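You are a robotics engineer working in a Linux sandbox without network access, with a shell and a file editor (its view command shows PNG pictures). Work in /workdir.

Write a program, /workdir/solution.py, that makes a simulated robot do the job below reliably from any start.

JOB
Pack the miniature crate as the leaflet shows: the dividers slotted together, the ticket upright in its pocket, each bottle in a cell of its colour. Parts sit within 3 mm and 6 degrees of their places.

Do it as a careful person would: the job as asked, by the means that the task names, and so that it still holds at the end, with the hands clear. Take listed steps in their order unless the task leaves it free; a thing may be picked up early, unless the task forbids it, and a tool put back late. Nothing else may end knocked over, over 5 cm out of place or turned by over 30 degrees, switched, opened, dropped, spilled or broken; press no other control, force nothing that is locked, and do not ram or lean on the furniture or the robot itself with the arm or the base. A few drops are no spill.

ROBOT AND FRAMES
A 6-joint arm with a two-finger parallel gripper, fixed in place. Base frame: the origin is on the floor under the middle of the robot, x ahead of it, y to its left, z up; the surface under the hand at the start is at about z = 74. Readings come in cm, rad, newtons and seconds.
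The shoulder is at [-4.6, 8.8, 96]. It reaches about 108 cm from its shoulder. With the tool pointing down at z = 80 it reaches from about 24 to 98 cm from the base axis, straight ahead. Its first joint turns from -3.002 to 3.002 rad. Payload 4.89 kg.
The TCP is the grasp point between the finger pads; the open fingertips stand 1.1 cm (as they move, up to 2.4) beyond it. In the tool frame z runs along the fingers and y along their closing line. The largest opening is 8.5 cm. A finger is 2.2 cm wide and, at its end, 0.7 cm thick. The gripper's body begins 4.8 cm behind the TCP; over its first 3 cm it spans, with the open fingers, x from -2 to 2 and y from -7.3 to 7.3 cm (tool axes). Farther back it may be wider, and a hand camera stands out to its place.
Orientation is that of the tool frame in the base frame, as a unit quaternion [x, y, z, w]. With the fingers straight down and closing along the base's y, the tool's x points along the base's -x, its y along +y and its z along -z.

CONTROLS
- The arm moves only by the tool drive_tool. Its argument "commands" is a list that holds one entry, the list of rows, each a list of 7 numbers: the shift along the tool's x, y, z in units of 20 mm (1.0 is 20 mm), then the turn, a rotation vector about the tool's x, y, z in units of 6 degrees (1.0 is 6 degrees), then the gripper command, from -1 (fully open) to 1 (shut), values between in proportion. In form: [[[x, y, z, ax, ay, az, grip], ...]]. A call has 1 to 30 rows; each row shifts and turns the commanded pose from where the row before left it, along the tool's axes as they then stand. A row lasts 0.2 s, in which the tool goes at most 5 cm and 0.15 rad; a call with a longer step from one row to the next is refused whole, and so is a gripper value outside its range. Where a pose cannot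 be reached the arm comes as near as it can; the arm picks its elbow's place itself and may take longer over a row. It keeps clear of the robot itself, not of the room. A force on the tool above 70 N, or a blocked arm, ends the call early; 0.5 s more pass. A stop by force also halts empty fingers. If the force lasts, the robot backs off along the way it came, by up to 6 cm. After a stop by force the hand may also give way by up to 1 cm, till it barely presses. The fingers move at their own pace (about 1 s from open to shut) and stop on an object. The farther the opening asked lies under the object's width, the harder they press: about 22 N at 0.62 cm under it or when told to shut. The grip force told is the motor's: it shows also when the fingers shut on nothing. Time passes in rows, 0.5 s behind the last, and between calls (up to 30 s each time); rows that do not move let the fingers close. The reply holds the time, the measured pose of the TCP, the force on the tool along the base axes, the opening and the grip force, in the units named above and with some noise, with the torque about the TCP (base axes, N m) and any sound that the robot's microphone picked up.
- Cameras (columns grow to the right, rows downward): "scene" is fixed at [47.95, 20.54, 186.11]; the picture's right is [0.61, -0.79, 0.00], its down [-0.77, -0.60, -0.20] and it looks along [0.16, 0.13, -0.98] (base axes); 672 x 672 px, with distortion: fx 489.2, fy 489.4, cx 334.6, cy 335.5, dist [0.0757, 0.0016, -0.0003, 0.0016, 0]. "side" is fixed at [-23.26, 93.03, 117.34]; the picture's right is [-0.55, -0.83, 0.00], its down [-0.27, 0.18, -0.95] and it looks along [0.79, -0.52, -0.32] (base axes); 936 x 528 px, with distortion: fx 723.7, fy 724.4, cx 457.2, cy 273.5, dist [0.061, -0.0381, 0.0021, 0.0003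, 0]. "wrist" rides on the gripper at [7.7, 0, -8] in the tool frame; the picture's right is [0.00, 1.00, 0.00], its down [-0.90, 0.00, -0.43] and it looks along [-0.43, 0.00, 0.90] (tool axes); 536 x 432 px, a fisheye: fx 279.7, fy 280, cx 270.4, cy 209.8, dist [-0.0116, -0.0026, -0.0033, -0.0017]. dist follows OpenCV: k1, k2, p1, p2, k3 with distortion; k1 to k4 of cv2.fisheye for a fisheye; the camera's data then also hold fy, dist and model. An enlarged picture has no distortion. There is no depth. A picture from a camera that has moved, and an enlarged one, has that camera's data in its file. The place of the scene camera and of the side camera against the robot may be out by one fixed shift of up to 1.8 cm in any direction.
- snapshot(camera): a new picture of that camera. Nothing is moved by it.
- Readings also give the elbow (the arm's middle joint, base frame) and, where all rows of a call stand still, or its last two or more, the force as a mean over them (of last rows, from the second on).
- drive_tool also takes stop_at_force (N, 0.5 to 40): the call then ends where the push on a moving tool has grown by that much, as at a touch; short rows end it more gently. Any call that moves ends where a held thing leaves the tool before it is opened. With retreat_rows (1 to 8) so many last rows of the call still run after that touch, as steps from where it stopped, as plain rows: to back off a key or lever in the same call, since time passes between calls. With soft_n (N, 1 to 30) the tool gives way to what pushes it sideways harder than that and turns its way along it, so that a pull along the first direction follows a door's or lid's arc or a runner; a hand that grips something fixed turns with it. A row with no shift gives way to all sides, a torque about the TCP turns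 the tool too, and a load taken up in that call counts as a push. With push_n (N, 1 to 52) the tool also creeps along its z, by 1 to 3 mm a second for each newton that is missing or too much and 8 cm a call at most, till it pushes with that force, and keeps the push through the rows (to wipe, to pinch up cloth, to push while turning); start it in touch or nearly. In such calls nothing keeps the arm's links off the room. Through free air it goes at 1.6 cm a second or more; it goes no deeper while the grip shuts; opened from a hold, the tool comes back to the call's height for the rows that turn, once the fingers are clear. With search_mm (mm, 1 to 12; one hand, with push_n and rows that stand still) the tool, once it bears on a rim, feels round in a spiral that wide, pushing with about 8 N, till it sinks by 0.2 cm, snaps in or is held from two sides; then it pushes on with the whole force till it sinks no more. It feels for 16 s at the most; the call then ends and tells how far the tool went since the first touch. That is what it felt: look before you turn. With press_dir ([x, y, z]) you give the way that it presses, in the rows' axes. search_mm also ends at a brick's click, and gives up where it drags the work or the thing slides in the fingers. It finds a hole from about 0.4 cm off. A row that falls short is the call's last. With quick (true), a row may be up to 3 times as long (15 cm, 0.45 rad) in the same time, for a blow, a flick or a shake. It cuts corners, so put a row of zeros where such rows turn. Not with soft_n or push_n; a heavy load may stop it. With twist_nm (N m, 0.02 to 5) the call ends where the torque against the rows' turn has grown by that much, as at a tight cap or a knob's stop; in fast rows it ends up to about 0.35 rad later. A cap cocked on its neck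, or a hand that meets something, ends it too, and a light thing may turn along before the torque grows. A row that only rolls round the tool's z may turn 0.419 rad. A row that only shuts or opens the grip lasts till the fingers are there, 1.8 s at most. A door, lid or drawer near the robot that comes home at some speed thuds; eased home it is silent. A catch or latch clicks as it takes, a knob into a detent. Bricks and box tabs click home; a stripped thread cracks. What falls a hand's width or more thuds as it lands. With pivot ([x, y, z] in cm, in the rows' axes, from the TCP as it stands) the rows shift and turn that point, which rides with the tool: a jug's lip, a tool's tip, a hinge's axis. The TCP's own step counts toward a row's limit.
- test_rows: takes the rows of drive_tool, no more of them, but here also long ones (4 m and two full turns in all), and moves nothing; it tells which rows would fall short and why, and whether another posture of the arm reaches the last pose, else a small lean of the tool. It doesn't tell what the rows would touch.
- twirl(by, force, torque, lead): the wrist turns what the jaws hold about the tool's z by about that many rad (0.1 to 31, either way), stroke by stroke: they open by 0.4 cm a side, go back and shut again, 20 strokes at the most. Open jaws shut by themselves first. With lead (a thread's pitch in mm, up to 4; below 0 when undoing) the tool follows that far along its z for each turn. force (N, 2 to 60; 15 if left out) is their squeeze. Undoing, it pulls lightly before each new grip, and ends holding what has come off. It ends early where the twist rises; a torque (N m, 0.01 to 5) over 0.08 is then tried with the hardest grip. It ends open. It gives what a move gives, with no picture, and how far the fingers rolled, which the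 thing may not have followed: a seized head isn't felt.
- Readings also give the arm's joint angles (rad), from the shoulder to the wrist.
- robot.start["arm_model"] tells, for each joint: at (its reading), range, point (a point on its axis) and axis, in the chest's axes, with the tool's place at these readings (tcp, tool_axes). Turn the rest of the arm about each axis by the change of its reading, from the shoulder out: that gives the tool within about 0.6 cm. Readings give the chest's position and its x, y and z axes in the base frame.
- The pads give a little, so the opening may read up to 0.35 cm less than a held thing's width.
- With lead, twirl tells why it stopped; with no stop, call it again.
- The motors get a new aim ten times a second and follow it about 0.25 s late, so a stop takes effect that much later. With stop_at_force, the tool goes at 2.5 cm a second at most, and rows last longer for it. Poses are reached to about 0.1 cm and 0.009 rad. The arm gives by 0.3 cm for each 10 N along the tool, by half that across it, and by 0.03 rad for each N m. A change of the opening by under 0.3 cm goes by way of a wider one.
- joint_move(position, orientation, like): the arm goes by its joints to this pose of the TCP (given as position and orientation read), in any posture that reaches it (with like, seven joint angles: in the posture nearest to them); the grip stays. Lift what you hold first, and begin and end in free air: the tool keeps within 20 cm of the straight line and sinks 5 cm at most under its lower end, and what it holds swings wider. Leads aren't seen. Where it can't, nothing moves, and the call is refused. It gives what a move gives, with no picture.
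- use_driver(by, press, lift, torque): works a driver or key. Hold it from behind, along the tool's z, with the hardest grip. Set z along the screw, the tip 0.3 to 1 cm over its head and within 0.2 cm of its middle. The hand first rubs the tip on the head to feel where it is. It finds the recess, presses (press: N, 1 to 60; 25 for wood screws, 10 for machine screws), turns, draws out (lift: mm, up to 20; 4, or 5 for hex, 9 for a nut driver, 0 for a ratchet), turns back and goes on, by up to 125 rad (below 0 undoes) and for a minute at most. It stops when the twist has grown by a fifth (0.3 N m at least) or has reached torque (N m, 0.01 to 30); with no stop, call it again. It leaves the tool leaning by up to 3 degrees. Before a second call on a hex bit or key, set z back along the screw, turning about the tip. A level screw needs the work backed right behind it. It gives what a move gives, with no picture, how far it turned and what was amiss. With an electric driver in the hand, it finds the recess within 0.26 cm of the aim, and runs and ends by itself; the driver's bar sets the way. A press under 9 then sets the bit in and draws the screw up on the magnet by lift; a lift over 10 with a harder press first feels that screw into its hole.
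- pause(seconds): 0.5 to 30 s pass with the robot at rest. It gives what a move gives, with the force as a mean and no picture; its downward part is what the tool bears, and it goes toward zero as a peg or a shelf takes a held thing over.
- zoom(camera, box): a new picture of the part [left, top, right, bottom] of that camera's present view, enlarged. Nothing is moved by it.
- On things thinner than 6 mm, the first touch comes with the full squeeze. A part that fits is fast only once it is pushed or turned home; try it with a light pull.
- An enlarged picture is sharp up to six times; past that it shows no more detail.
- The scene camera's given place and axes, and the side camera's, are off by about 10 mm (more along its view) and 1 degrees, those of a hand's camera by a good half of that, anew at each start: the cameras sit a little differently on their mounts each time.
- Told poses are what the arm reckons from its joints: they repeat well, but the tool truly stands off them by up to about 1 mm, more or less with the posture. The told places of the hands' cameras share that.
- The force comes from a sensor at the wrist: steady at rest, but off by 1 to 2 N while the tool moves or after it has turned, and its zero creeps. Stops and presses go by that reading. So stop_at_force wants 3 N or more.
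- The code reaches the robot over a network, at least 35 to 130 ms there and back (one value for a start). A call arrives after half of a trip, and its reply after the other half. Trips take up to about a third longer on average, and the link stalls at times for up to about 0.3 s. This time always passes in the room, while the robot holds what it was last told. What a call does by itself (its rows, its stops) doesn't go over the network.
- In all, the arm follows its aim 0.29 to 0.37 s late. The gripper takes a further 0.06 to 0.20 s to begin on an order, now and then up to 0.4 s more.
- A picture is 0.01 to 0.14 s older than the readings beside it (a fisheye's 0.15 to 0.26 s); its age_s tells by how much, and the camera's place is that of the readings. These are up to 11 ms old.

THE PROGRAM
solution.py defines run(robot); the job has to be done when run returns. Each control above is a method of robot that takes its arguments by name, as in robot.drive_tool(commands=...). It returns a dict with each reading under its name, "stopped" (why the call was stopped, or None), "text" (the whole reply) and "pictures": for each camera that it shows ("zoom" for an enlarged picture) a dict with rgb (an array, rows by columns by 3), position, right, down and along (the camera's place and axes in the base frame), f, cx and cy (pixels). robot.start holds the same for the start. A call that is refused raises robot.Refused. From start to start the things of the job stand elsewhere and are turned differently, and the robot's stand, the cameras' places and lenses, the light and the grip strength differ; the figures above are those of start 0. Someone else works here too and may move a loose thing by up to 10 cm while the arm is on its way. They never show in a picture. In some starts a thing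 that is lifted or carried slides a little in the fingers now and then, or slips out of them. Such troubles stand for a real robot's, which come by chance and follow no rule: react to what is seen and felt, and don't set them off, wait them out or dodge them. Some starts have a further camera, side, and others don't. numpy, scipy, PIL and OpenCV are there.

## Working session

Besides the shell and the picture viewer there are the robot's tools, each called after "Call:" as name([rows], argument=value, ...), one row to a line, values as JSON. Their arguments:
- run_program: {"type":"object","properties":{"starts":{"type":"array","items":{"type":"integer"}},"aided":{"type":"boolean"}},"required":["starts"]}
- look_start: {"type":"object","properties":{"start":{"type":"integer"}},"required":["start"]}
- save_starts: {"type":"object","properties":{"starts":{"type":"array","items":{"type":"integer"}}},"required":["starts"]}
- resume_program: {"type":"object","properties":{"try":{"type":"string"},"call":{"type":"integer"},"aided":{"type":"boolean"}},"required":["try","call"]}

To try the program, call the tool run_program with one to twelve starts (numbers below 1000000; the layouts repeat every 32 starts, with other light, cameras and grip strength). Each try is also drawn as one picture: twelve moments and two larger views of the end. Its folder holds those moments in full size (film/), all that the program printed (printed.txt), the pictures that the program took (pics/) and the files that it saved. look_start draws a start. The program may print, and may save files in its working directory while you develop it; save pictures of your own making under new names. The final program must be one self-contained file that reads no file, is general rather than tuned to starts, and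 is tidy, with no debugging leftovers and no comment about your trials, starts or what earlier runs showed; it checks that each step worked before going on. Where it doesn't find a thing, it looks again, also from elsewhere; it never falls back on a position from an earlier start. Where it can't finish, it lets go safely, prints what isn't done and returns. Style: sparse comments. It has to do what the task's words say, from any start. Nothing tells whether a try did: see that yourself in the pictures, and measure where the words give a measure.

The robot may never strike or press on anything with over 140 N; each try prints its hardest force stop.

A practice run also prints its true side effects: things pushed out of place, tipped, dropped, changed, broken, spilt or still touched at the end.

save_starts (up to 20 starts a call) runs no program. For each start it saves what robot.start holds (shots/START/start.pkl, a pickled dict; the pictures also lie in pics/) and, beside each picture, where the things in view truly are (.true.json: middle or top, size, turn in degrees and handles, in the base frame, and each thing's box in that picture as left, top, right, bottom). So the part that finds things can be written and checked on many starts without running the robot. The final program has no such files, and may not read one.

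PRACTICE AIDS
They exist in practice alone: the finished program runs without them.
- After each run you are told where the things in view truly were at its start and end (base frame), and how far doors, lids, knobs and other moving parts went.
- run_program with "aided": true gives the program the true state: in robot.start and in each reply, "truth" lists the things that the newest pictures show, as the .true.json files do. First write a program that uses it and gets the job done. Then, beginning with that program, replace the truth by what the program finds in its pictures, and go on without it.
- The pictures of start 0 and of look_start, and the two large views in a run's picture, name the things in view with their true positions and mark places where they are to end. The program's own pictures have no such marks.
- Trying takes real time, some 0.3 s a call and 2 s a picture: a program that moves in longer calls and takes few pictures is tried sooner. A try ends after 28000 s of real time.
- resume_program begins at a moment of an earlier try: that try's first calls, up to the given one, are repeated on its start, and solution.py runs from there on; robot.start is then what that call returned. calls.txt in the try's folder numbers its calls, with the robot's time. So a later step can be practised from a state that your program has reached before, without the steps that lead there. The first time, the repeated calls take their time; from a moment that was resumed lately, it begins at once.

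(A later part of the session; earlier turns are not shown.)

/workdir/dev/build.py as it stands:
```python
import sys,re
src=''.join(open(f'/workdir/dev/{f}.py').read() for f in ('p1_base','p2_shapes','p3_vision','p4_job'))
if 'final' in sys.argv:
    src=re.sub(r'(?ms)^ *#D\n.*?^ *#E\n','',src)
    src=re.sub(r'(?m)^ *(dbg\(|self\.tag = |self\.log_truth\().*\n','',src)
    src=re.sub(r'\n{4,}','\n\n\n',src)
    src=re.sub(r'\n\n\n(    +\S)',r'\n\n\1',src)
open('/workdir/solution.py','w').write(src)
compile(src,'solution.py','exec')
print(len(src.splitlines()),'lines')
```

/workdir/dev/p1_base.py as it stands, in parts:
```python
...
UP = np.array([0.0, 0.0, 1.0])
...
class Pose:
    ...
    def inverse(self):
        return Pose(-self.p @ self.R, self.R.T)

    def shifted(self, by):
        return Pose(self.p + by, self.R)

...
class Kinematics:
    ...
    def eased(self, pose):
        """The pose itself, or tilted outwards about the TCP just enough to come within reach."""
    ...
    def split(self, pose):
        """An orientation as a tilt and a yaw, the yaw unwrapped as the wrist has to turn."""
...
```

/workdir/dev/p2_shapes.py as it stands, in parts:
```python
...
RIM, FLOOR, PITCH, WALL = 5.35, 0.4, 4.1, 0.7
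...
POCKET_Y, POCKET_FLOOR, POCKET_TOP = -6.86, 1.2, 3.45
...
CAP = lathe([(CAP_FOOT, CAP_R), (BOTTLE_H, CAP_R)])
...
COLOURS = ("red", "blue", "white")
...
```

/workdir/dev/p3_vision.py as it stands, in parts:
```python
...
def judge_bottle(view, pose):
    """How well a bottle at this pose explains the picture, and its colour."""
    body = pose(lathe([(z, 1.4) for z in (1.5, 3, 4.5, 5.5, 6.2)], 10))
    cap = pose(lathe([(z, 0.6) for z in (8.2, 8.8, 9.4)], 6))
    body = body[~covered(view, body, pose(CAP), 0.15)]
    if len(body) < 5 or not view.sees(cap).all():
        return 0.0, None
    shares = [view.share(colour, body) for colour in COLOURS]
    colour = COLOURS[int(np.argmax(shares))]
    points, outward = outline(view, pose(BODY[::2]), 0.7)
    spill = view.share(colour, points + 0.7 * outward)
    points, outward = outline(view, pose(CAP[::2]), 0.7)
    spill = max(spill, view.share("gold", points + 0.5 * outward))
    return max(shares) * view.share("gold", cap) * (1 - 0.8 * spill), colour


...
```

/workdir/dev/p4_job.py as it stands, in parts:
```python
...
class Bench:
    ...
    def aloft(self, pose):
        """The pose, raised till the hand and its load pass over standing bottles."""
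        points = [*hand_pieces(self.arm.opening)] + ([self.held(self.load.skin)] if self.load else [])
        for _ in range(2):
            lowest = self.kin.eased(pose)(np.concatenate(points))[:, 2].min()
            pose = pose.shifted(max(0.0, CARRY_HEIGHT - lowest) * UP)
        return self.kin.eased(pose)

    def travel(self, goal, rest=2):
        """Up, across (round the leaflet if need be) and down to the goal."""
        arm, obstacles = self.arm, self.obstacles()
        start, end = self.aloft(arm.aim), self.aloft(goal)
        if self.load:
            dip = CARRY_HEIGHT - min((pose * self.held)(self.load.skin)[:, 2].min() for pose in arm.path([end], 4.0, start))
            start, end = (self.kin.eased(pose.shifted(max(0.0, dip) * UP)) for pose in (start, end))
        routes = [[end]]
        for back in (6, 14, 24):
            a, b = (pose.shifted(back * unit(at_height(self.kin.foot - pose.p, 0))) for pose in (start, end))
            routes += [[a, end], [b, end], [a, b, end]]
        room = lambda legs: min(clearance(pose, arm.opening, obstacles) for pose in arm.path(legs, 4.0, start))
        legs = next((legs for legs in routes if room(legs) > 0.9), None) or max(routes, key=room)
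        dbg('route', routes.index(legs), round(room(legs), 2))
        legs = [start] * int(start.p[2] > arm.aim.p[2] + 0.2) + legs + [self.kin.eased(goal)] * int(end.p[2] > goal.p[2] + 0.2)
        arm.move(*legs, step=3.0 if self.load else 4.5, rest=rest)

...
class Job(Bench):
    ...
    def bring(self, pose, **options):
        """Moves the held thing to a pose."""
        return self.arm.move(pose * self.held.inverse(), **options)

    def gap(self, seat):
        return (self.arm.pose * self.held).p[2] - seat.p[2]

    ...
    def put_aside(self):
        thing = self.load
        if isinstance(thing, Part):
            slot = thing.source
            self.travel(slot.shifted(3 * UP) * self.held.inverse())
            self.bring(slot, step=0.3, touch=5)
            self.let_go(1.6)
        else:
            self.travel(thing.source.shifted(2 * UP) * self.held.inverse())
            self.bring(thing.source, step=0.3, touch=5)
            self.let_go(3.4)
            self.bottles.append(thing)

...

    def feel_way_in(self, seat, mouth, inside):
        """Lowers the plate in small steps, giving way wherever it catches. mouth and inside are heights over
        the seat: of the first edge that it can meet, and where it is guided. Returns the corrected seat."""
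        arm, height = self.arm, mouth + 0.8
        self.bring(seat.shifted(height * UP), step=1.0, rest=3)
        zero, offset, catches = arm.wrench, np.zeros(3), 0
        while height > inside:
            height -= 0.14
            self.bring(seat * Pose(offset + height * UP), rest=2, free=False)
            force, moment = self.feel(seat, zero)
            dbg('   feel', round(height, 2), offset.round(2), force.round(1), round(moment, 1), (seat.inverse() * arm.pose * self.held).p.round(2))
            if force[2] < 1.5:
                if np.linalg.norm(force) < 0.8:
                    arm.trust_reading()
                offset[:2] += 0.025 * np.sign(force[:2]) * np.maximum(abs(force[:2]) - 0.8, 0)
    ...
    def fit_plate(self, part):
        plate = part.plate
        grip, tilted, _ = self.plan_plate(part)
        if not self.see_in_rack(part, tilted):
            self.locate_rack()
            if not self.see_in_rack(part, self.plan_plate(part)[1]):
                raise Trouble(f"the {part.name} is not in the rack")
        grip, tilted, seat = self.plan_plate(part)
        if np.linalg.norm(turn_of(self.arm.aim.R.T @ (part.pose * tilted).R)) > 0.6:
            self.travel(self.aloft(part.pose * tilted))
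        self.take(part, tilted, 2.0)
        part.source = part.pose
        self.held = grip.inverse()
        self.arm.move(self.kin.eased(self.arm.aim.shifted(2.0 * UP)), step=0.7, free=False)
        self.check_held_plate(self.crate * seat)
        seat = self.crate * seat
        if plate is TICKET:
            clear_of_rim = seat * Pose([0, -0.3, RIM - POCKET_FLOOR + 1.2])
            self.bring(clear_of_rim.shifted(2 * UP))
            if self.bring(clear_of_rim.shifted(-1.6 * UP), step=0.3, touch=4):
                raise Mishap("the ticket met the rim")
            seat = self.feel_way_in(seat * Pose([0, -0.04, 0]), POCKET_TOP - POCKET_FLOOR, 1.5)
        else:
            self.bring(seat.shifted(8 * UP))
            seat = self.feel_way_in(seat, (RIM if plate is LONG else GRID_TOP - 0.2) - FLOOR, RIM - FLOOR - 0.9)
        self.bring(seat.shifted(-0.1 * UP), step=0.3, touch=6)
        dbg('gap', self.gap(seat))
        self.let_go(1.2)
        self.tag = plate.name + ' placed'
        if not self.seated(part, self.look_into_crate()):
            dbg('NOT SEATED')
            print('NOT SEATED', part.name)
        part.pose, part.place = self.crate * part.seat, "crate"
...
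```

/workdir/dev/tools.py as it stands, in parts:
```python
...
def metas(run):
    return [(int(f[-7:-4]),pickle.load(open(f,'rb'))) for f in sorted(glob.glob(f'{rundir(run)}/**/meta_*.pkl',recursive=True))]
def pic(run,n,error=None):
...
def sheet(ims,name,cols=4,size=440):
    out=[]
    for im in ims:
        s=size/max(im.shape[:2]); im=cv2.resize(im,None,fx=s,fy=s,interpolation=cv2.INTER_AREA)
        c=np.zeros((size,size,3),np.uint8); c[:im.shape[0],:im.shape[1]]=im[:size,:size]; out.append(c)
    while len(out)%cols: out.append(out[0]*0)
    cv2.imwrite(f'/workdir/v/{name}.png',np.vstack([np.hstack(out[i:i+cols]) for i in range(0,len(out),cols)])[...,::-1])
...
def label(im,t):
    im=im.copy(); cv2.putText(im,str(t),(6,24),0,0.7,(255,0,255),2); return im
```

```bash
cd /workdir/runs; cut -c1-230 010_start6/log.txt | grep -v '^   feel' | awk 'NR>28' | grep -v '^move.*F \[.*\] w 0.[23].* t [0-9.]*  *HELD' | grep -v '^route' | head -75; cat 010_start6/printed.txt | head -20
```

```text
  pic 8 wrist leaflet call 15
  pic 9 wrist leaflet call 16
  pic 10 scene leaflet call 17
  pic 11 scene leaflet call 18
move [71.17 55.55 97.69] miss [ 0. -0.  0.] [-0.002 -0.    -0.001] F [  0.3   0.7  -0.5 -15.    0.    3. ] w 8.51 0.1 t 28.5   
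  pic 12 wrist leaflet call 20
  pic 13 wrist leaflet call 21
  pic 14 scene leaflet call 22
  pic 15 scene leaflet call 23
  pic 16 scene leaflet call 24
  pic 17 scene leaflet call 25
move [55.63 71.13 97.69] miss [ 0.05  0.08 -0.03] [-0.002 -0.    -0.003] F [ 0.5  0.8 -0.4 -6.   6.   6. ] w 8.51 0.0 t 31.9   
  pic 18 wrist leaflet call 27
  pic 19 wrist leaflet call 28
  pic 20 scene leaflet call 29
  pic 21 scene leaflet call 30
plan ['red', 'blue', 'white', 'red', 'blue', 'white', 'red', 'blue', 'white', 'red', 'blue', 'white'] [13.9 26.4  4.2] -44.62541564996312
  pic 22 scene rack call 31
move [33.06 72.48 96.  ] miss [ 0.02  0.09 -0.02] [ 0.003 -0.001  0.003] F [  0.1   2.   -0.9 -31.    7.    8. ] w 8.51 0.1 t 35.3   
  pic 23 wrist rack call 33
rack score 0.9224561390123869 [35.65 74.57 -0.48] -27.29577951308233
  pic 24 scene survey call 34
bottles seen 12 known 12 packed 0
plan long divider [ 0.    0.   -0.63] lean 0.0 tilt [0. 0. 0.] clear 0.8824317698574342 1.9184160704613165
move [38.4  79.9  79.97] miss [0.08 0.11 1.81] [ 0.004 -0.001  0.006] F [ -1.2   0.6  29.9 -90.   10.   13. ] w 6.4 10.8 t 41.1    HELD long divider [-0.29  0.07  4.18] tilt 0 z [74.6, 80.6]
MISHAP the arm fell short call 35
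plan long divider [ 0.    0.   -0.63] lean 0.0 tilt [0. 0. 0.] clear 0.8824317698574342 1.9184160704613165
move [38.4  79.9  79.97] miss [ 0.1   0.12 -1.25] [ 0.004 -0.001 -0.006] F [ -3.1  -0.2  47.4 -25.  -15.    9. ] w 6.11 0.1 t 43.9 stopped in row 7: the force on the tool passed its limit at 70 N (the   stops so far: 1, the hardes
MISHAP stopped in row 7: the force on the tool passed its limit at 70 N (the readings are from after the stop); the commanded pose is now the measured one call 36
plan long divider [ 0.    0.   -0.63] lean 0.0 tilt [0. 0. 0.] clear 0.8824317698574342 1.9184160704613165
move [38.4  79.9  79.97] miss [-0.03  0.04  0.26] [0.002 0.001 0.002] F [ -0.4   3.4   1.5 -42.   -7.   16. ] w 6.02 0.0 t 46.2   stops so far: 1, the hardest at 70 N
  pic 25 wrist long divider hover call 38
plate long divider [-0.301 -0.182 -0.028  0.004  0.     0.015] 0.75 [38.05 79.88 80.57] -26.4118015597365
    truth long divider [38.1, 79.9, 77.6] off [0.05 0.01 0.03] yaw -26.0 tilt 0
plan long divider [ 0.    0.   -0.63] lean 0.0 tilt [0. 0. 0.] clear 0.8547098512142393 1.9184160704613165
move [38.06 79.9  83.54] miss [-0.02 -0.07 -0.19] [-0.005  0.003 -0.001] F [ -0.1   3.6  -1.7 -50.  -10.   11. ] w 1.98 0.2 t 47.9   stops so far: 1, the hardest at 70 N
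move [38.06 79.9  79.94] miss [ 0.02  0.04 -0.09] [-0.007  0.004 -0.003] F [ 0.1 -0.2  0.5  4.   2.   4. ] w 1.98 0.0 t 50.0  6 stops so far: 1, the hardest at 70 N
fingers 0 -> 0.29 31.9 F [ 0.  -0.3  0.5 11.   0.   2. ] t 51.6  stops so far: 1, the hardest at 70 N HELD long divider [0.04 0.04 2.24] tilt 0 z [74.6, 80.6]
move [38.06 79.9  81.94] miss [ 0.03  0.04 -0.11] [-0.007  0.004 -0.001] F [0.3 0.  0.1 4.  3.  1. ] w 0.29 31.9 t 53.4   stops so far: 1, the hardest at 70 N HELD long divider [0.01 0.   3.93] tilt 0 z [74.9, 80.9]
move [51.34 58.32 90.67] miss [ 0.02  0.02 -0.08] [-0.002  0.001 -0.002] F [-0.  -0.4  0.1  2.   1.   1. ] w 0.29 32.3 t 57.8   stops so far: 1, the hardest at 70 N HELD long divider [-0.02  0.06  3.99] tilt 0 z [83.6, 89.6]
  pic 26 wrist long divider check call 44
held long divider [-0.287 -0.141 -0.099  0.01   0.001 -0.003] 0.98
    truth long divider [51.3, 58.3, 86.6] off [ 0.22 -0.16 -1.52] yaw -45.0 tilt 0
crate refit [ 0.01  0.01  0.    0.    0.   -0.  ] 0.9 146
move [53.04 56.82 87.87] miss [-0.05  0.04 -0.02] [-0.002 -0.004 -0.002] F [-0.5 -0.3  0.3  4.  -6.   1. ] w 0.29 32.3 t 58.8   stops so far: 1, the hardest at 70 N HELD long divider [-0.01  0.06  3.95] tilt 1 z [80.8, 86.9]
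move [53.04 56.82 85.62] miss [0.02 0.05 0.28] [ 0.003  0.013 -0.001] F [ -1.8   1.5   6.  -13.  -21.    2. ] w 0.29 31.9 t 61.2   stops so far: 1, the hardest at 70 N HELD long divider [0.09 0.06 4.  ] tilt 3 z [78.4, 85.4]
move [53.04 56.82 85.48] miss [-0.03  0.07  0.04] [0.004 0.002 0.002] F [ -2.3   2.6   6.2 -10.  -20.    9. ] w 0.32 33.0 t 62.6   stops so far: 1, the hardest at 70 N HELD long divider [0.19 0.05 3.92] tilt 6 z [77.7, 85.4]
move [53.03 56.83 85.34] miss [-0.06  0.05 -0.01] [0.005 0.004 0.002] F [ -1.7   2.4   5.9  -8.  -19.    9. ] w 0.32 32.2 t 63.9   stops so far: 1, the hardest at 70 N HELD long divider [0.2  0.02 3.93] tilt 7 z [77.4, 85.4]
move [53.03 56.83 85.2 ] miss [-0.03  0.04  0.06] [0.005 0.004 0.002] F [ -2.4   2.8   5.9 -10.  -17.    7. ] w 0.32 31.7 t 65.3   stops so far: 1, the hardest at 70 N HELD long divider [0.17 0.03 3.96] tilt 8 z [77.2, 85.4]
move [53.02 56.84 85.06] miss [-0.06  0.04  0.01] [0.005 0.004 0.002] F [ -2.    2.4   5.6  -9.  -22.    6. ] w 0.32 31.9 t 66.7   stops so far: 1, the hardest at 70 N HELD long divider [0.28 0.08 3.97] tilt 9 z [76.9, 85.4]
move [53.02 56.84 84.92] miss [-0.02  0.06  0.03] [0.002 0.002 0.005] F [ -2.8   2.2   5.8  -7.  -19.    0. ] w 0.29 32.8 t 68.0   stops so far: 1, the hardest at 70 N HELD long divider [0.34 0.04 3.95] tilt 10 z [76.6, 85.4]
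move [53.02 56.84 84.78] miss [-0.03  0.04  0.06] [0.005 0.004 0.004] F [ -1.5   1.6   5.3  -5.  -20.    5. ] w 0.29 32.4 t 69.4   stops so far: 1, the hardest at 70 N HELD long divider [0.33 0.03 3.94] tilt 11 z [76.4, 85.4]
move [53.02 56.84 84.64] miss [-0.06  0.05 -0.01] [0.002 0.001 0.002] F [ -2.8   2.5   5.9  -6.  -15.    4. ] w 0.29 32.2 t 70.8   stops so far: 1, the hardest at 70 N HELD long divider [0.37 0.   3.93] tilt 12 z [76.0, 85.5]
move [53.01 56.85 84.5 ] miss [-0.04  0.04  0.02] [0.002 0.001 0.002] F [ -2.7   2.3   5.7  -8.  -16.    4. ] w 0.29 32.1 t 72.1   stops so far: 1, the hardest at 70 N HELD long divider [0.43 0.08 3.92] tilt 13 z [75.8, 85.5]
move [53.   56.86 84.36] miss [-0.02  0.    0.  ] [0.002 0.001 0.002] F [ -2.9   2.8   5.9 -12.  -14.    4. ] w 0.29 31.7 t 73.5   stops so far: 1, the hardest at 70 N HELD long divider [0.41 0.07 3.86] tilt 14 z [75.5, 85.5]
move [52.98 56.87 84.22] miss [0.03 0.05 0.01] [0.002 0.001 0.005] F [ -2.    1.6   5.4 -12.  -16.   -2. ] w 0.29 32.0 t 74.9   stops so far: 1, the hardest at 70 N HELD long divider [0.5  0.06 3.83] tilt 15 z [75.2, 85.5]
move [52.98 56.87 84.08] miss [-0.04  0.01 -0.03] [-0.003  0.    -0.004] F [ -2.4   2.    5.1  -7.  -14.    4. ] w 0.29 32.3 t 76.2   stops so far: 1, the hardest at 70 N HELD long divider [0.45 0.04 3.85] tilt 17 z [74.9, 85.5]
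move [52.98 56.87 83.94] miss [-0.05 -0.01  0.  ] [-0.003  0.    -0.004] F [ -2.8   2.4   5.4 -10.  -18.    5. ] w 0.29 32.3 t 77.6   stops so far: 1, the hardest at 70 N HELD long divider [0.58 0.02 3.84] tilt 17 z [74.7, 85.5]
move [52.97 56.88 83.8 ] miss [-0.04 -0.01 -0.03] [-0.003  0.    -0.002] F [ -2.1   1.8   5.   -8.  -15.    0. ] w 0.29 31.9 t 79.0   stops so far: 1, the hardest at 70 N HELD long divider [0.59 0.02 3.87] tilt 19 z [74.4, 85.5]
move [52.97 56.88 79.77] miss [-0.04 -0.01  3.95] [-0.005 -0.001 -0.004] F [ -0.2   0.5   1.5  -8.  -12.    3. ] w 0.29 32.1 t 80.1 stopped in row 3: the force on the tool changed by as much as was aske 6 stops so far: 1, the hard
gap 3.8547416607157885
fingers 1.2 -> 1.22 0.1 F [-0.2  0.3  0.2 -4.  -7.  -1. ] t 81.5  stops so far: 1, the hardest at 70 N
move [52.97 56.88 87.72] miss [ 0.03 -0.12 -0.02] [-0.005 -0.005 -0.004] F [-0.2  0.2 -0.2  0.  -2.  -2. ] w 1.22 0.0 t 83.3   stops so far: 1, the hardest at 70 N
move [47.08 59.7  89.98] miss [ 0.06 -0.15 -0.02] [-0.005 -0.005 -0.006] F [-0.3  0.4  0.1 -8.  -2.  -3. ] w 8.51 0.0 t 84.9   stops so far: 1, the hardest at 70 N
  pic 27 wrist long divider placed call 64
crate refit [ 0.121 -0.06   0.     0.     0.    -0.   ] 0.98 182
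seated long divider [-0.021  0.34   0.318  0.    -0.131  0.046] 0.86 0.96
NOT SEATED
plan long divider [ 0.    0.   -0.63] lean 0.0 tilt [0. 0. 0.] clear 1.5824317698574286 0.8684160704613051
move [40.23 83.45 79.97] miss [-0.    0.03  0.08] [-0.003 -0.003 -0.   ] F [ 0.2  0.6 -0.3  0.   1.   0. ] w 6.05 0.0 t 88.3   stops so far: 1, the hardest at 70 N
  pic 28 wrist long divider hover call 66
plate long divider [-0.436 -0.224 -0.001  0.004  0.     0.016] 0.75 [39.74 83.46 80.6 ] -26.392901408451127
    truth long divider [39.8, 83.5, 77.6] off [0.05 0.03 0.  ] yaw -26.0 tilt 0
plan long divider [ 0.    0.   -0.63] lean 0.0 tilt [0. 0. 0.] clear 1.5809565722418095 0.8684160704613051
move [39.75 83.47 83.57] miss [-0.04 -0.01  0.02] [-0.001 -0.004 -0.003] F [ 0.1  0.3 -0.7 -3.   2.  -2. ] w 2.05 0.1 t 89.9   stops so far: 1, the hardest at 70 N
Trying again: the arm fell short.
Trying again: stopped in row 7: the force on the tool passed its limit at 70 N (the readings are from after the stop); the commanded pose is now the measured one.
NOT SEATED long divider
NOT SEATED short divider
NOT SEATED short divider
NOT SEATED ticket
Trying again: the blue bottle does not enter its cell.
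Trying again: it slipped out of the fingers.
Trying again: the blue bottle does not enter its cell.
e 1393, in run
    Job(robot).run()
    ~~~~~~~~~~~~~~^^
  File "solution.py", line 1367, in run
    self.insist(self.fill_cell, cell, colour)
    ~~~~~~~~~~~^^^^^^^^^^^^^^^^^^^^^^^^^^^^^^
  File "solution.py", line 1073, in insist
    return step(*things)
  File "solution.py", line 1330, in fill_cell
    lean = self.pick_bottle(bottle)
  File "solution.py", line 1294, in pick_bottle
```

```bash
cd /workdir/dev; cat > t6.py <<'E'
from tools import *
ims=[]
for run,n in (((10,6),26),((10,4),22),((10,4),25),((10,4),32),((10,4),35)):
    v=pic(run,n); ims.append(label(v.rgb,(run,n))); print(v.rgb.shape,v.f)
for n,m in metas((10,6)):
    if m['tag']=='ticket check': ims.append(label(pic((10,6),n).rgb,n))
sheet(ims,'a',3,620)
E
python t6.py
```

```text
(536, 536, 3) [237.6 237.6]
(536, 536, 3) [278. 278.]
(536, 536, 3) [321.1 321.1]
(536, 536, 3) [336.2 336.2]
(536, 536, 3) [263.3 263.3]
```

View /workdir/v/a.png

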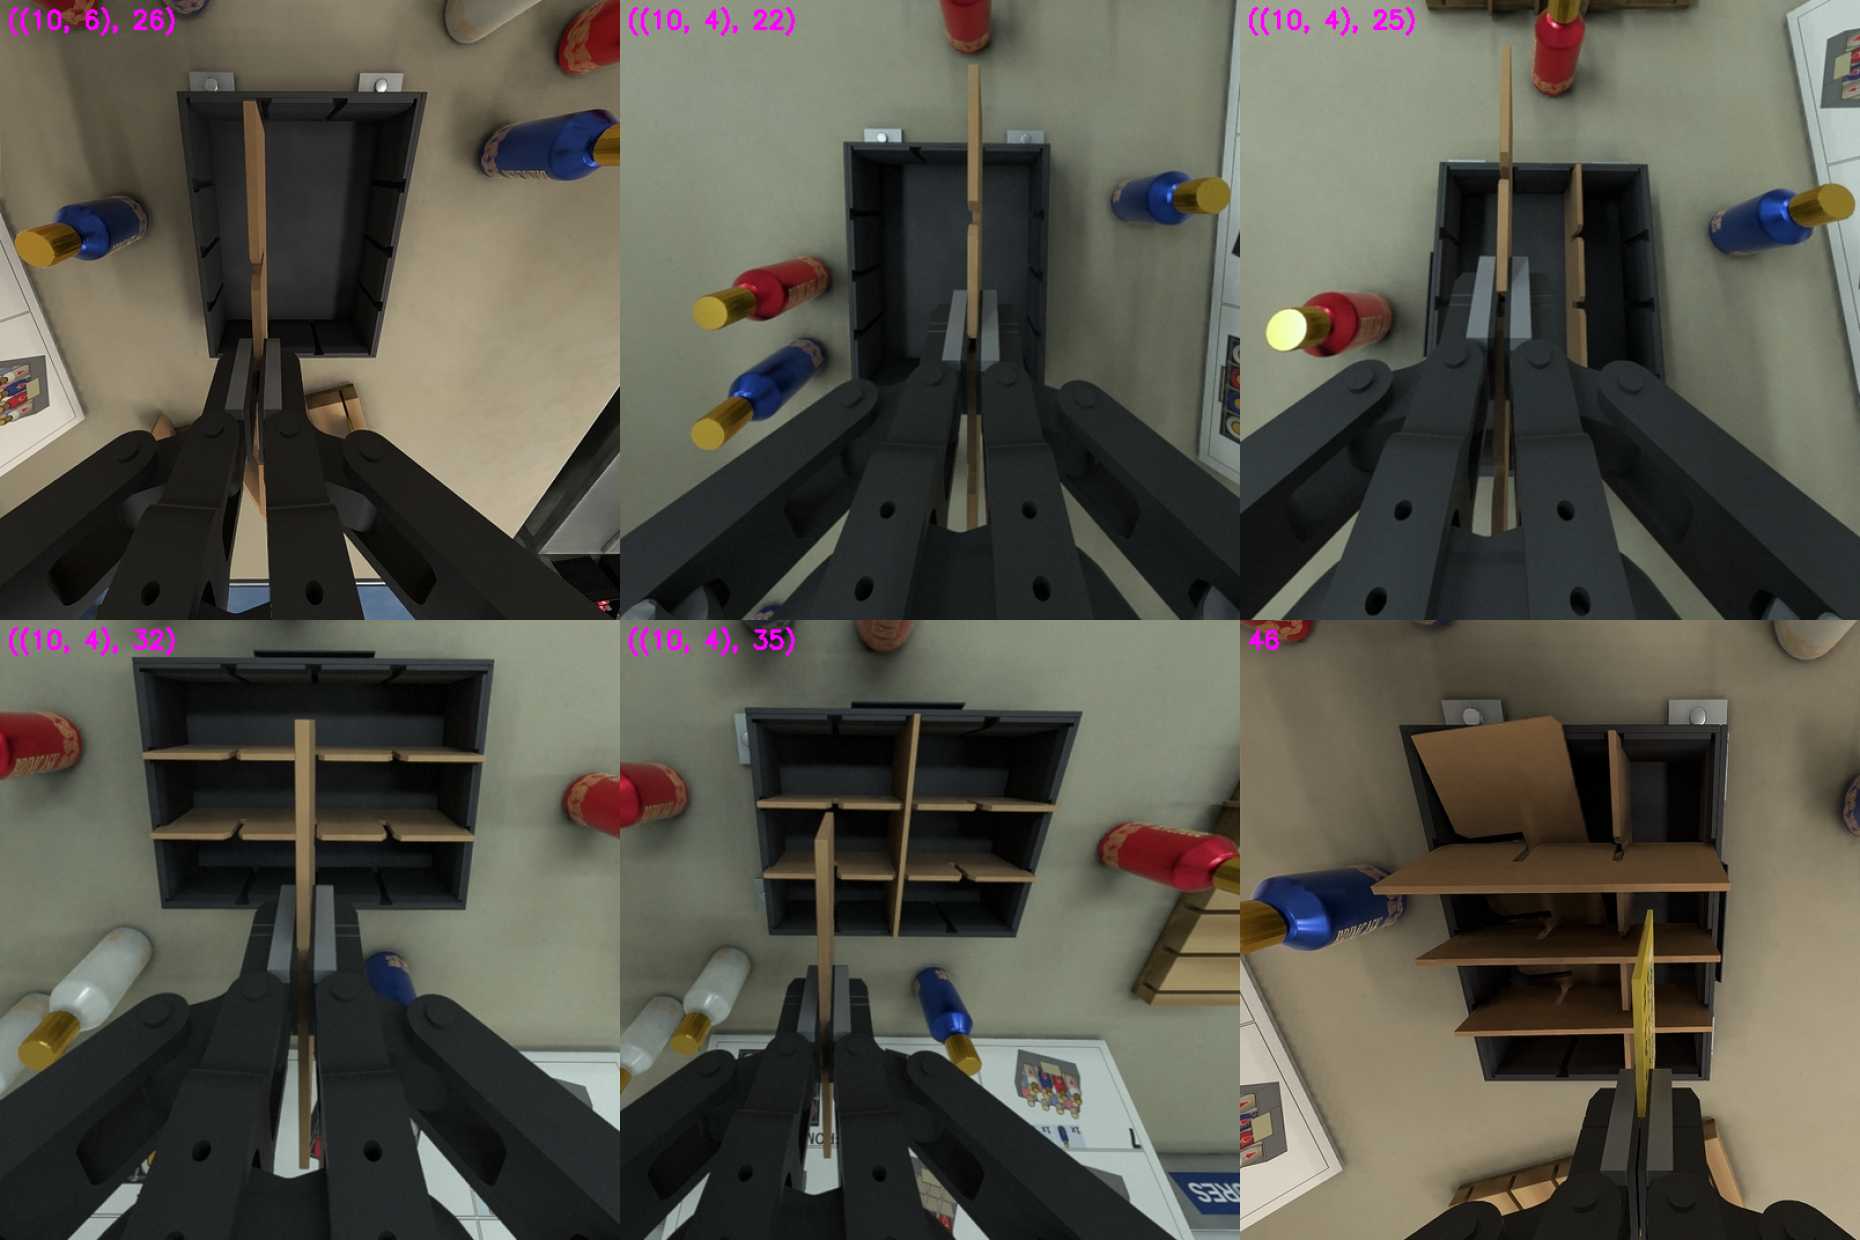

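```bash
cd /workdir/dev; python - <<'E'
s=open('p4_job.py').read()
s=s.replace('''        """Up, across (round the leaflet if need be) and down to the goal."""''','''        """Up and across, round the leaflet if need be, to the goal or to carrying height above it."""''')
s=s.replace('''        legs = [start] * int(start.p[2] > arm.aim.p[2] + 0.2) + legs + [self.kin.eased(goal)] * int(end.p[2] > goal.p[2] + 0.2)
''','''        legs = [start] * int(start.p[2] > arm.aim.p[2] + 0.2) + legs
''')
s=s.replace('''        arm, height = self.arm, mouth + 0.8
        self.bring(seat.shifted(height * UP), step=1.0, rest=3)
        zero, offset, catches = arm.wrench, np.zeros(3), 0
''','''        arm, height = self.arm, mouth + 0.6
        self.bring(seat.shifted((mouth + lead) * UP), step=1.5, rest=3)
        zero, offset, catches = arm.wrench, np.zeros(3), 0
        if self.bring(seat.shifted(height * UP), step=0.14, touch=3):
            height = self.gap(seat) + 0.4
''')
s=s.replace("def feel_way_in(self, seat, mouth, inside):","def feel_way_in(self, seat, mouth, inside, lead):")
s=s.replace("POCKET_TOP - POCKET_FLOOR, 1.5)","POCKET_TOP - POCKET_FLOOR, 1.5, 2.2)")
s=s.replace('''            self.bring(seat.shifted(8 * UP))
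''','')
s=s.replace("RIM - FLOOR - 0.9)","RIM - FLOOR - 0.9, 3.0)")
s=s.replace('''            self.bring(clear_of_rim.shifted(2 * UP))''','''            self.bring(clear_of_rim.shifted(2.5 * UP))''')
s=s.replace('''            self.travel(slot.shifted(3 * UP) * self.held.inverse())
''','''            self.travel(slot * self.held.inverse())
''')
s=s.replace("self.travel(self.aloft(part.pose * tilted))","self.travel(part.pose * tilted)")
open('p4_job.py','w').write(s)
s=open('p3_vision.py').read()
s=s.replace("        return 0.0, None\n    shares","        return 0.0, COLOURS[0]\n    shares")
open('p3_vision.py','w').write(s)
E
python build.py
cat > ev.py <<'E'
import sys,glob,re
for d in sorted(glob.glob(f'/workdir/runs/{int(sys.argv[1]):03d}_*')):
    if len(sys.argv)>2 and not any(d.endswith('start'+a) for a in sys.argv[2:]): continue
    print('==',d); L=open(d+'/log.txt').read().split('\n'); last=None; catches=0; t=0
    for i,l in enumerate(L):
        m=re.search(r' t ([\d.]+)',l)
        if m: t=m[1]
        if l.startswith('   feel'):
            f=re.findall(r'\[([^\]]*)\]',l)
            if float(f[1].split()[2])>=1.5: catches+=1
        m=re.search(r'HELD (.*?) \[([^\]]*)\] tilt (\d+)',l)
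        if m and (l.startswith('move') or l.startswith('fingers')):
            p=[float(x) for x in m[2].split()]
            if l.startswith('fingers'): last=(p,t)
            elif last and max(abs(a-b) for a,b in zip(p,last[0]))>0.3: print(i,' slide',m[1],last[0],'->',p,'tilt',m[3],'t',last[1],t); last=(p,t)
        if l.startswith('gap'):
            g=float(l.split()[1])
            if catches or abs(g)>0.3: print(i,' gap %.2f catches %d'%(g,catches))
            catches=0
        if re.match('MISHAP|NOT SEATED|CAP NOT|NOTE',l): print(i,l[:150],'t',t)
        m=re.search(r'F \[([^\]]*)\]',l)
        if m and max(abs(float(x)) for x in m[1].split()[:3])>12: print(i,' force',l[:120])
        m=re.search(r'moved \[([^\]]*)\]',l)
        if m and max(abs(float(x)) for x in m[1].split())>1.5: print(i,l[:120])
    print('  end t',t)
E
```

```text
1397 lines
```

Call:
run_program(starts=[3,4,5,6,7,8], aided=true)

```text
start 3: the program ran to its end; ended at 440 s after 287 calls; force stops 0; side effects: none; picture: runs/011_start3/film.png
truly, at the start (base frame, cm): long divider middle [31.4, 73.6, 77.6], turned -16.0 degrees; long divider middle [32.5, 77.4, 77.6], turned -16.0 degrees; short divider middle [28.1, 62.0, 77.6], turned -16.0 degrees; short divider middle [29.2, 65.9, 77.6], turned -16.0 degrees; short divider middle [30.3, 69.7, 77.6], turned -16.0 degrees; batch ticket middle [27.1, 58.3, 77.9], turned -16.0 degrees; round red miniature middle [75.2, 52.8, 78.9], turned -24.0 degrees; round blue miniature middle [69.7, 61.6, 78.9], turned -65.0 degrees; round white miniature middle [89.7, 34.7, 78.9], turned 139.0 degrees; round red miniature middle [39.3, 45.2, 78.9], turned -92.0 degrees; round blue miniature middle [94.0,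 40.2, 78.9], turned 21.0 degrees; round white miniature middle [65.3, 37.8, 78.9], turned 61.0 degrees; round red miniature middle [54.6, 33.8, 78.9], turned -74.0 degrees; round blue miniature middle [85.0, 31.5, 78.9], turned -123.0 degrees; round white miniature middle [82.8, 50.2, 78.9], turned -103.0 degrees; round red miniature middle [72.7, 40.2, 78.9], turned -2.0 degrees
truly, at the end (base frame, cm): long divider middle [56.4, 53.4, 77.4], turned -45.0 degrees; long divider middle [53.5, 50.5, 77.4], turned -45.0 degrees; short divider middle [28.2, 62.3, 77.6], turned -15.0 degrees; short divider middle [29.3, 66.0, 77.6], turned -15.0 degrees; short divider middle [30.8, 67.8, 78.3], turned -15.0 degrees; batch ticket middle [27.1, 58.4, 77.9], turned -15.0 degrees; round red miniature middle [75.2, 52.8, 78.9], turned -24.0 degrees; round blue miniature middle [69.7, 61.6, 78.9], turned -65.0 degrees; round white miniature middle [89.7, 34.7, 78.9], turned 139.0 degrees; round red miniature middle [39.3, 45.2, 78.9], turned -92.0 degrees; round blue miniature middle [94.0, 40.2, 78.9], turned 21.0 degrees; round white miniature middle [65.3, 37.8, 78.9], turned 61.0 degrees; round red miniature middle [54.6, 33.8, 78.9], turned -74.0 degrees; round blue miniature middle [85.0, 31.5, 78.9], turned -123.0 degrees; round white miniature middle [82.8, 50.2, 78.9], turned -103.0 degrees; round red miniature middle [72.7, 40.2, 78.9], turned -2.0 degrees
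Trying again: the short divider does not enter.
Trying again: the short divider does not enter.
Trying again: the short divider does not enter.
Traceback (most recent call last):
  File "solution.py", line 1394, in run
    Job(robot).run()
    ~~~~~~~~~~~~~~^^
  File "solution.py", line 1366, in run
    self.insist(self.fit_plate, part)
    ~~~~~~~~~~~^^^^^^^^^^^^^^^^^^^^^^
  File "solution.py", line 1073, in insist
    return step(*things)
  File "solution.py", line 1220, in fit_plate
    raise Trouble(f"the {part.name} is not in the rack")
<run_path>.Trouble: the short divider is not in the rack

start 4: the program ran to its end; ended at 359 s after 232 calls; force stops 0; side effects: none; picture: runs/011_start4/film.png
truly, at the start (base frame, cm): long divider middle [24.4, 92.8, 77.6], turned -44.0 degrees; long divider middle [27.2, 95.7, 77.6], turned -44.0 degrees; short divider middle [16.1, 84.2, 77.6], turned -44.0 degrees; short divider middle [18.9, 87.1, 77.6], turned -44.0 degrees; short divider middle [21.6, 90.0, 77.6], turned -44.0 degrees; batch ticket middle [13.4, 81.3, 77.9], turned -44.0 degrees; round red miniature middle [32.9, 56.7, 78.9], turned 124.0 degrees; round blue miniature middle [52.5, 30.4, 78.9], turned -62.0 degrees; round white miniature middle [59.4, 65.2, 78.9], turned 94.0 degrees; round red miniature middle [28.5, 79.8, 78.9], turned -42.0 degrees; round blue miniature middle [37.3, 51.3, 78.9], turned -81.0 degrees; round white miniature middle [68.7, 63.9, 78.9], turned 35.0 degrees; round red miniature middle [69.5, 33.7, 78.9], turned -17.0 degrees; round blue miniature middle [59.2, 39.9, 78.9], turned -75.0 degrees; round white miniature middle [76.5, 51.2, 78.9], turned -91.0 degrees; round red miniature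 middle [50.7, 52.7, 78.9], turned -175.0 degrees
truly, at the end (base frame, cm): long divider middle [42.2, 67.7, 77.4], turned -45.0 degrees; long divider middle [39.3, 64.8, 77.4], turned -45.0 degrees; short divider middle [16.1, 84.1, 77.6], turned -44.0 degrees; short divider middle [17.4, 85.9, 78.3], turned -44.0 degrees; short divider middle [40.7, 66.3, 77.4], turned 45.0 degrees; batch ticket middle [13.4, 81.3, 77.9], turned -44.0 degrees; round red miniature middle [32.9, 56.7, 78.9], turned 124.0 degrees; round blue miniature middle [52.5, 30.4, 78.9], turned -62.0 degrees; round white miniature middle [59.4, 65.2, 78.9], turned 94.0 degrees; round red miniature middle [32.8, 88.0, 75.8], turned 98.0 degrees; round blue miniature middle [37.3, 51.3, 78.9], turned -81.0 degrees; round white miniature middle [68.7, 63.9, 78.9], turned 35.0 degrees; round red miniature middle [69.5, 33.7, 78.9], turned -17.0 degrees; round blue miniature middle [59.2, 39.9, 78.9], turned -75.0 degrees; round white miniature middle [76.5, 51.2, 78.9], turned -91.0 degrees; round red miniature middle [50.7, 52.7, 78.9], turned -175.0 degrees
Trying again: the short divider does not enter.
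Trying again: the short divider does not enter.
Traceback (most recent call last):
  File "solution.py", line 1394, in run
    Job(robot).run()
    ~~~~~~~~~~~~~~^^
  File "solution.py", line 1366, in run
    self.insist(self.fit_plate, part)
    ~~~~~~~~~~~^^^^^^^^^^^^^^^^^^^^^^
  File "solution.py", line 1073, in insist
    return step(*things)
  File "solution.py", line 1220, in fit_plate
    raise Trouble(f"the {part.name} is not in the rack")
<run_path>.Trouble: the short divider is not in the rack

start 5: the program ran to its end; ended at 289 s after 188 calls; force stops 0; side effects: none; picture: runs/011_start5/film.png
truly, at the start (base frame, cm): long divider middle [29.4, 72.3, 77.6], turned -46.0 degrees; long divider middle [32.3, 75.1, 77.6], turned -46.0 degrees; short divider middle [20.7, 64.0, 77.6], turned -46.0 degrees; short divider middle [23.6, 66.8, 77.6], turned -46.0 degrees; short divider middle [26.5, 69.6, 77.6], turned -46.0 degrees; batch ticket middle [17.9, 61.3, 77.9], turned -46.0 degrees; round red miniature middle [61.2, 40.6, 78.9], turned -146.0 degrees; round blue miniature middle [87.7, 51.9, 78.9], turned -109.0 degrees; round white miniature middle [46.8, 39.2, 78.9], turned 14.0 degrees; round red miniature middle [69.2, 59.8, 78.9], turned 127.0 degrees; round blue miniature middle [38.3, 32.2, 78.9], turned -25.0 degrees; round white miniature middle [68.5, 44.3, 78.9], turned 5.0 degrees; round red miniature middle [61.8, 67.4, 78.9], turned 178.0 degrees; round blue miniature middle [78.6, 36.9, 78.9], turned -23.0 degrees; round white miniature middle [44.8, 73.1, 78.9], turned -16.0 degrees; round red miniature middle [60.4, 17.5, 78.9], turned -13.0 degrees
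truly, at the end (base frame, cm): long divider middle [52.6, 56.9, 77.4], turned -45.0 degrees; long divider middle [49.6, 54.1, 77.4], turned -45.0 degrees; short divider middle [20.7, 64.0, 77.6], turned -46.0 degrees; short divider middle [23.6, 66.7, 77.6], turned -46.0 degrees; short divider middle [26.3, 69.6, 77.6], turned -46.0 degrees; batch ticket middle [17.8, 61.2, 77.9], turned -46.0 degrees; round red miniature middle [61.2, 40.6, 78.9], turned -146.0 degrees; round blue miniature middle [87.7, 51.9, 78.9], turned -109.0 degrees; round white miniature middle [46.8, 39.2, 78.9], turned 14.0 degrees; round red miniature middle [69.2, 59.8, 78.9], turned 127.0 degrees; round blue miniature middle [38.3, 32.2, 78.9], turned -25.0 degrees; round white miniature middle [68.5, 44.3, 78.9], turned 5.0 degrees; round red miniature middle [61.8, 67.4, 78.9], turned 178.0 degrees; round blue miniature middle [78.6, 36.9, 78.9], turned -23.0 degrees; round white miniature middle [44.8, 73.1, 78.9], turned -16.0 degrees; round red miniature middle [60.4, 17.5, 78.9], turned -13.0 degrees
Trying again: the short divider does not enter.
Trying again: the fingers missed the short divider.
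Trying again: the fingers missed the short divider.
Trying again: the fingers missed the short divider.
Trying again: the fingers missed the short divider.
Trying again: the fingers missed the short divider.
Trying again: the fingers missed the short divider.
Trying again: the fingers missed the short divider.
Trying again: the fingers missed the short divider.
Trying again: the fingers missed the short divider.
Traceback (most recent call last):
  File "solution.py", line 1394, in run
    Job(robot).run()
    ~~~~~~~~~~~~~~^^
  File "solution.py", line 1366, in run
    self.insist(self.fit_plate, part)
    ~~~~~~~~~~~^^^^^^^^^^^^^^^^^^^^^^
  File "solution.py", line 1081, in insist
    raise Trouble("too many attempts went wrong")
<run_path>.Trouble: too many attempts went wrong

start 6: the program ran to its end; ended at 506 s after 320 calls; force stops 0; side effects: none; picture: runs/011_start6/film.png
truly, at the start (base frame, cm): long divider middle [38.2, 80.1, 77.6], turned -27.0 degrees; long divider middle [40.0, 83.7, 77.6], turned -27.0 degrees; short divider middle [32.8, 69.4, 77.6], turned -27.0 degrees; short divider middle [34.6, 72.9, 77.6], turned -27.0 degrees; short divider middle [36.4, 76.5, 77.6], turned -27.0 degrees; batch ticket middle [31.1, 65.9, 77.9], turned -27.0 degrees; round red miniature middle [83.7, 45.9, 78.9], turned -117.0 degrees; round blue miniature middle [76.1, 35.0, 78.9], turned -1.0 degrees; round white miniature middle [80.6, 40.0, 78.9], turned -13.0 degrees; round red miniature middle [71.6, 54.9, 78.9], turned 11.0 degrees; round blue miniature middle [44.6, 40.2, 78.9], turned -161.0 degrees; round white miniature middle [71.1, 25.3, 78.9], turned -67.0 degrees; round red miniature middle [68.4, 31.2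, 78.9], turned -133.0 degrees; round blue miniature middle [67.0, 49.6, 78.9], turned -93.0 degrees; round white miniature middle [53.5, 37.8, 78.9], turned 125.0 degrees; round red miniature middle [46.8, 33.4, 78.9], turned 73.0 degrees
truly, at the end (base frame, cm): long divider middle [52.9, 57.0, 77.4], turned -45.0 degrees; long divider middle [50.0, 54.1, 77.4], turned -45.0 degrees; short divider middle [32.9, 69.4, 77.6], turned -27.0 degrees; short divider middle [35.6, 75.9, 76.3], turned -27.0 degrees; short divider middle [51.4, 55.6, 77.4], turned -135.0 degrees; batch ticket middle [31.0, 65.8, 77.9], turned -27.0 degrees; round red miniature middle [83.7, 45.9, 78.9], turned -117.0 degrees; round blue miniature middle [76.1, 35.0, 78.9], turned -1.0 degrees; round white miniature middle [80.6, 40.0, 78.9], turned -13.0 degrees; round red miniature middle [71.6, 54.9, 78.9], turned 11.0 degrees; round blue miniature middle [44.6, 40.2, 78.9], turned -161.0 degrees; round white miniature middle [71.1, 25.3, 78.9], turned -67.0 degrees; round red miniature middle [68.4, 31.2, 78.9], turned -133.0 degrees; round blue miniature middle [67.0, 49.6, 78.9], turned -93.0 degrees; round white miniature middle [53.5, 37.8, 78.9], turned 125.0 degrees; round red miniature middle [46.8, 33.4, 78.9], turned 73.0 degrees
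Trying again: the short divider does not enter.
Trying again: the short divider does not enter.
Trying again: the short divider does not enter.
Traceback (most recent call last):
  File "solution.py", line 1394, in run
    Job(robot).run()
    ~~~~~~~~~~~~~~^^
  File "solution.py", line 1366, in run
    self.insist(self.fit_plate, part)
    ~~~~~~~~~~~^^^^^^^^^^^^^^^^^^^^^^
  File "solution.py", line 1073, in insist
    return step(*things)
  File "solution.py", line 1220, in fit_plate
    raise Trouble(f"the {part.name} is not in the rack")
<run_path>.Trouble: the short divider is not in the rack

start 7: the program ran to its end; ended at 717 s after 446 calls; force stops 0; side effects: none; picture: runs/011_start7/film.png
truly, at the start (base frame, cm): long divider middle [30.2, 66.6, 77.6], turned -48.0 degrees; long divider middle [33.2, 69.3, 77.6], turned -48.0 degrees; short divider middle [21.2, 58.6, 77.6], turned -48.0 degrees; short divider middle [24.2, 61.3, 77.6], turned -48.0 degrees; short divider middle [27.2, 64.0, 77.6], turned -48.0 degrees; batch ticket middle [18.3, 56.1, 77.9], turned -48.0 degrees; round red miniature middle [61.3, 37.1, 78.9], turned -168.0 degrees; round blue miniature middle [73.9, 40.4, 78.9], turned 42.0 degrees; round white miniature middle [53.6, 23.9, 78.9], turned -155.0 degrees; round red miniature middle [50.7, 57.1, 78.9], turned 47.0 degrees; round blue miniature middle [51.4, 17.2, 78.9], turned -175.0 degrees; round white miniature middle [55.0, 33.0, 78.9], turned -125.0 degrees; round red miniature middle [88.9, 42.0, 78.9], turned -22.0 degrees; round blue miniature middle [74.8, 22.8, 78.9], turned -46.0 degrees; round white miniature middle [59.2, 51.1, 78.9], turned 40.0 degrees; round red miniature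 middle [36.9, 34.5, 78.9], turned -41.0 degrees
truly, at the end (base frame, cm): long divider middle [45.6, 49.8, 77.4], turned -45.0 degrees; long divider middle [42.8, 46.8, 77.4], turned -45.0 degrees; short divider middle [41.3, 51.2, 77.4], turned -135.0 degrees; short divider middle [47.1, 45.4, 77.4], turned -135.0 degrees; short divider middle [44.2, 48.3, 77.4], turned -135.0 degrees; batch ticket middle [39.4, 43.5, 78.7], turned -44.0 degrees; round red miniature middle [45.7, 46.8, 79.3], turned -154.0 degrees; round blue miniature middle [39.8, 52.4, 79.3], turned 27.0 degrees; round white miniature middle [36.8, 49.7, 79.3], turned -155.0 degrees; round red miniature middle [42.8, 55.5, 79.3], turned 47.0 degrees; round blue miniature middle [48.6, 43.9, 79.3], turned -144.0 degrees; round white miniature middle [42.8, 49.9, 79.3], turned -80.0 degrees; round red miniature middle [39.8, 46.9, 79.3], turned 41.0 degrees; round blue miniature middle [42.8, 44.1, 79.3], turned -15.0 degrees; round white miniature middle [48.5, 49.5, 79.3], turned 40.0 degrees; round red miniature middle [51.5, 46.8, 79.3], turned -40.0 degrees
Trying again: the short divider does not enter.
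NOT SEATED ticket
caps [1, 1, 1, 1, 1, 1, 1, 1, 1, 1, 1, 1]

start 8: the program ran to its end; ended at 887 s after 536 calls; force stops 0; side effects: none; picture: runs/011_start8/film.png
truly, at the start (base frame, cm): long divider middle [28.5, 83.2, 77.6], turned -21.0 degrees; long divider middle [30.0, 86.9, 77.6], turned -21.0 degrees; short divider middle [24.2, 72.0, 77.6], turned -21.0 degrees; short divider middle [25.6, 75.7, 77.6], turned -21.0 degrees; short divider middle [27.1, 79.5, 77.6], turned -21.0 degrees; batch ticket middle [22.8, 68.4, 77.9], turned -21.0 degrees; round red miniature middle [68.2, 24.6, 78.9], turned 72.0 degrees; round blue miniature middle [73.5, 38.4, 78.9], turned 109.0 degrees; round white miniature middle [55.2, 40.3, 78.9], turned 0.0 degrees; round red miniature middle [43.2, 69.7, 78.9], turned -134.0 degrees; round blue miniature middle [42.7, 32.8, 78.9], turned -23.0 degrees; round white miniature middle [74.8, 50.8, 78.9], turned -9.0 degrees; round red miniature middle [61.3, 36.5, 78.9], turned -148.0 degrees; round blue miniature middle [46.4, 62.8, 78.9], turned 140.0 degrees; round white miniature middle [52.0, 48.4, 78.9], turned -18.0 degrees; round red miniature middle [67.2, 41.4, 78.9], turned -22.0 degrees
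truly, at the end (base frame, cm): long divider middle [38.6, 57.0, 77.4], turned -45.0 degrees; long divider middle [35.7, 54.1, 77.4], turned -45.0 degrees; short divider middle [34.3, 58.5, 77.4], turned 45.0 degrees; short divider middle [40.1, 52.7, 77.4], turned 45.0 degrees; short divider middle [37.1, 55.6, 77.4], turned -135.0 degrees; batch ticket middle [32.4, 50.7, 78.7], turned -45.0 degrees; round red miniature middle [32.6, 54.2, 79.3], turned 103.0 degrees; round blue miniature middle [35.6, 51.4, 79.3], turned 90.0 degrees; round white miniature middle [35.7, 56.9, 79.3], turned 14.0 degrees; round red miniature middle [35.7, 62.8, 79.3], turned -135.0 degrees; round blue miniature middle [41.3, 51.2, 79.3], turned -8.0 degrees; round white miniature middle [38.5, 48.2, 79.3], turned 50.0 degrees; round red miniature middle [44.4, 54.1, 79.3], turned -133.0 degrees; round blue miniature middle [38.7, 59.9, 79.3], turned 140.0 degrees; round white miniature middle [41.5, 57.0, 79.3], turned -3.0 degrees; round red miniature middle [38.7, 54.1, 79.3], turned 8.0 degrees
Trying again: the short divider does not enter.
NOT SEATED ticket
Trying again: the blue bottle does not enter its cell.
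Trying again: the blue bottle does not enter its cell.
Trying again: it slipped out of the fingers.
Trying again: the blue bottle does not enter its cell.
Trying again: the blue bottle does not enter its cell.
caps [1, 1, 1, 1, 1, 1, 1, 1, 1, 0, 1, 1]
```

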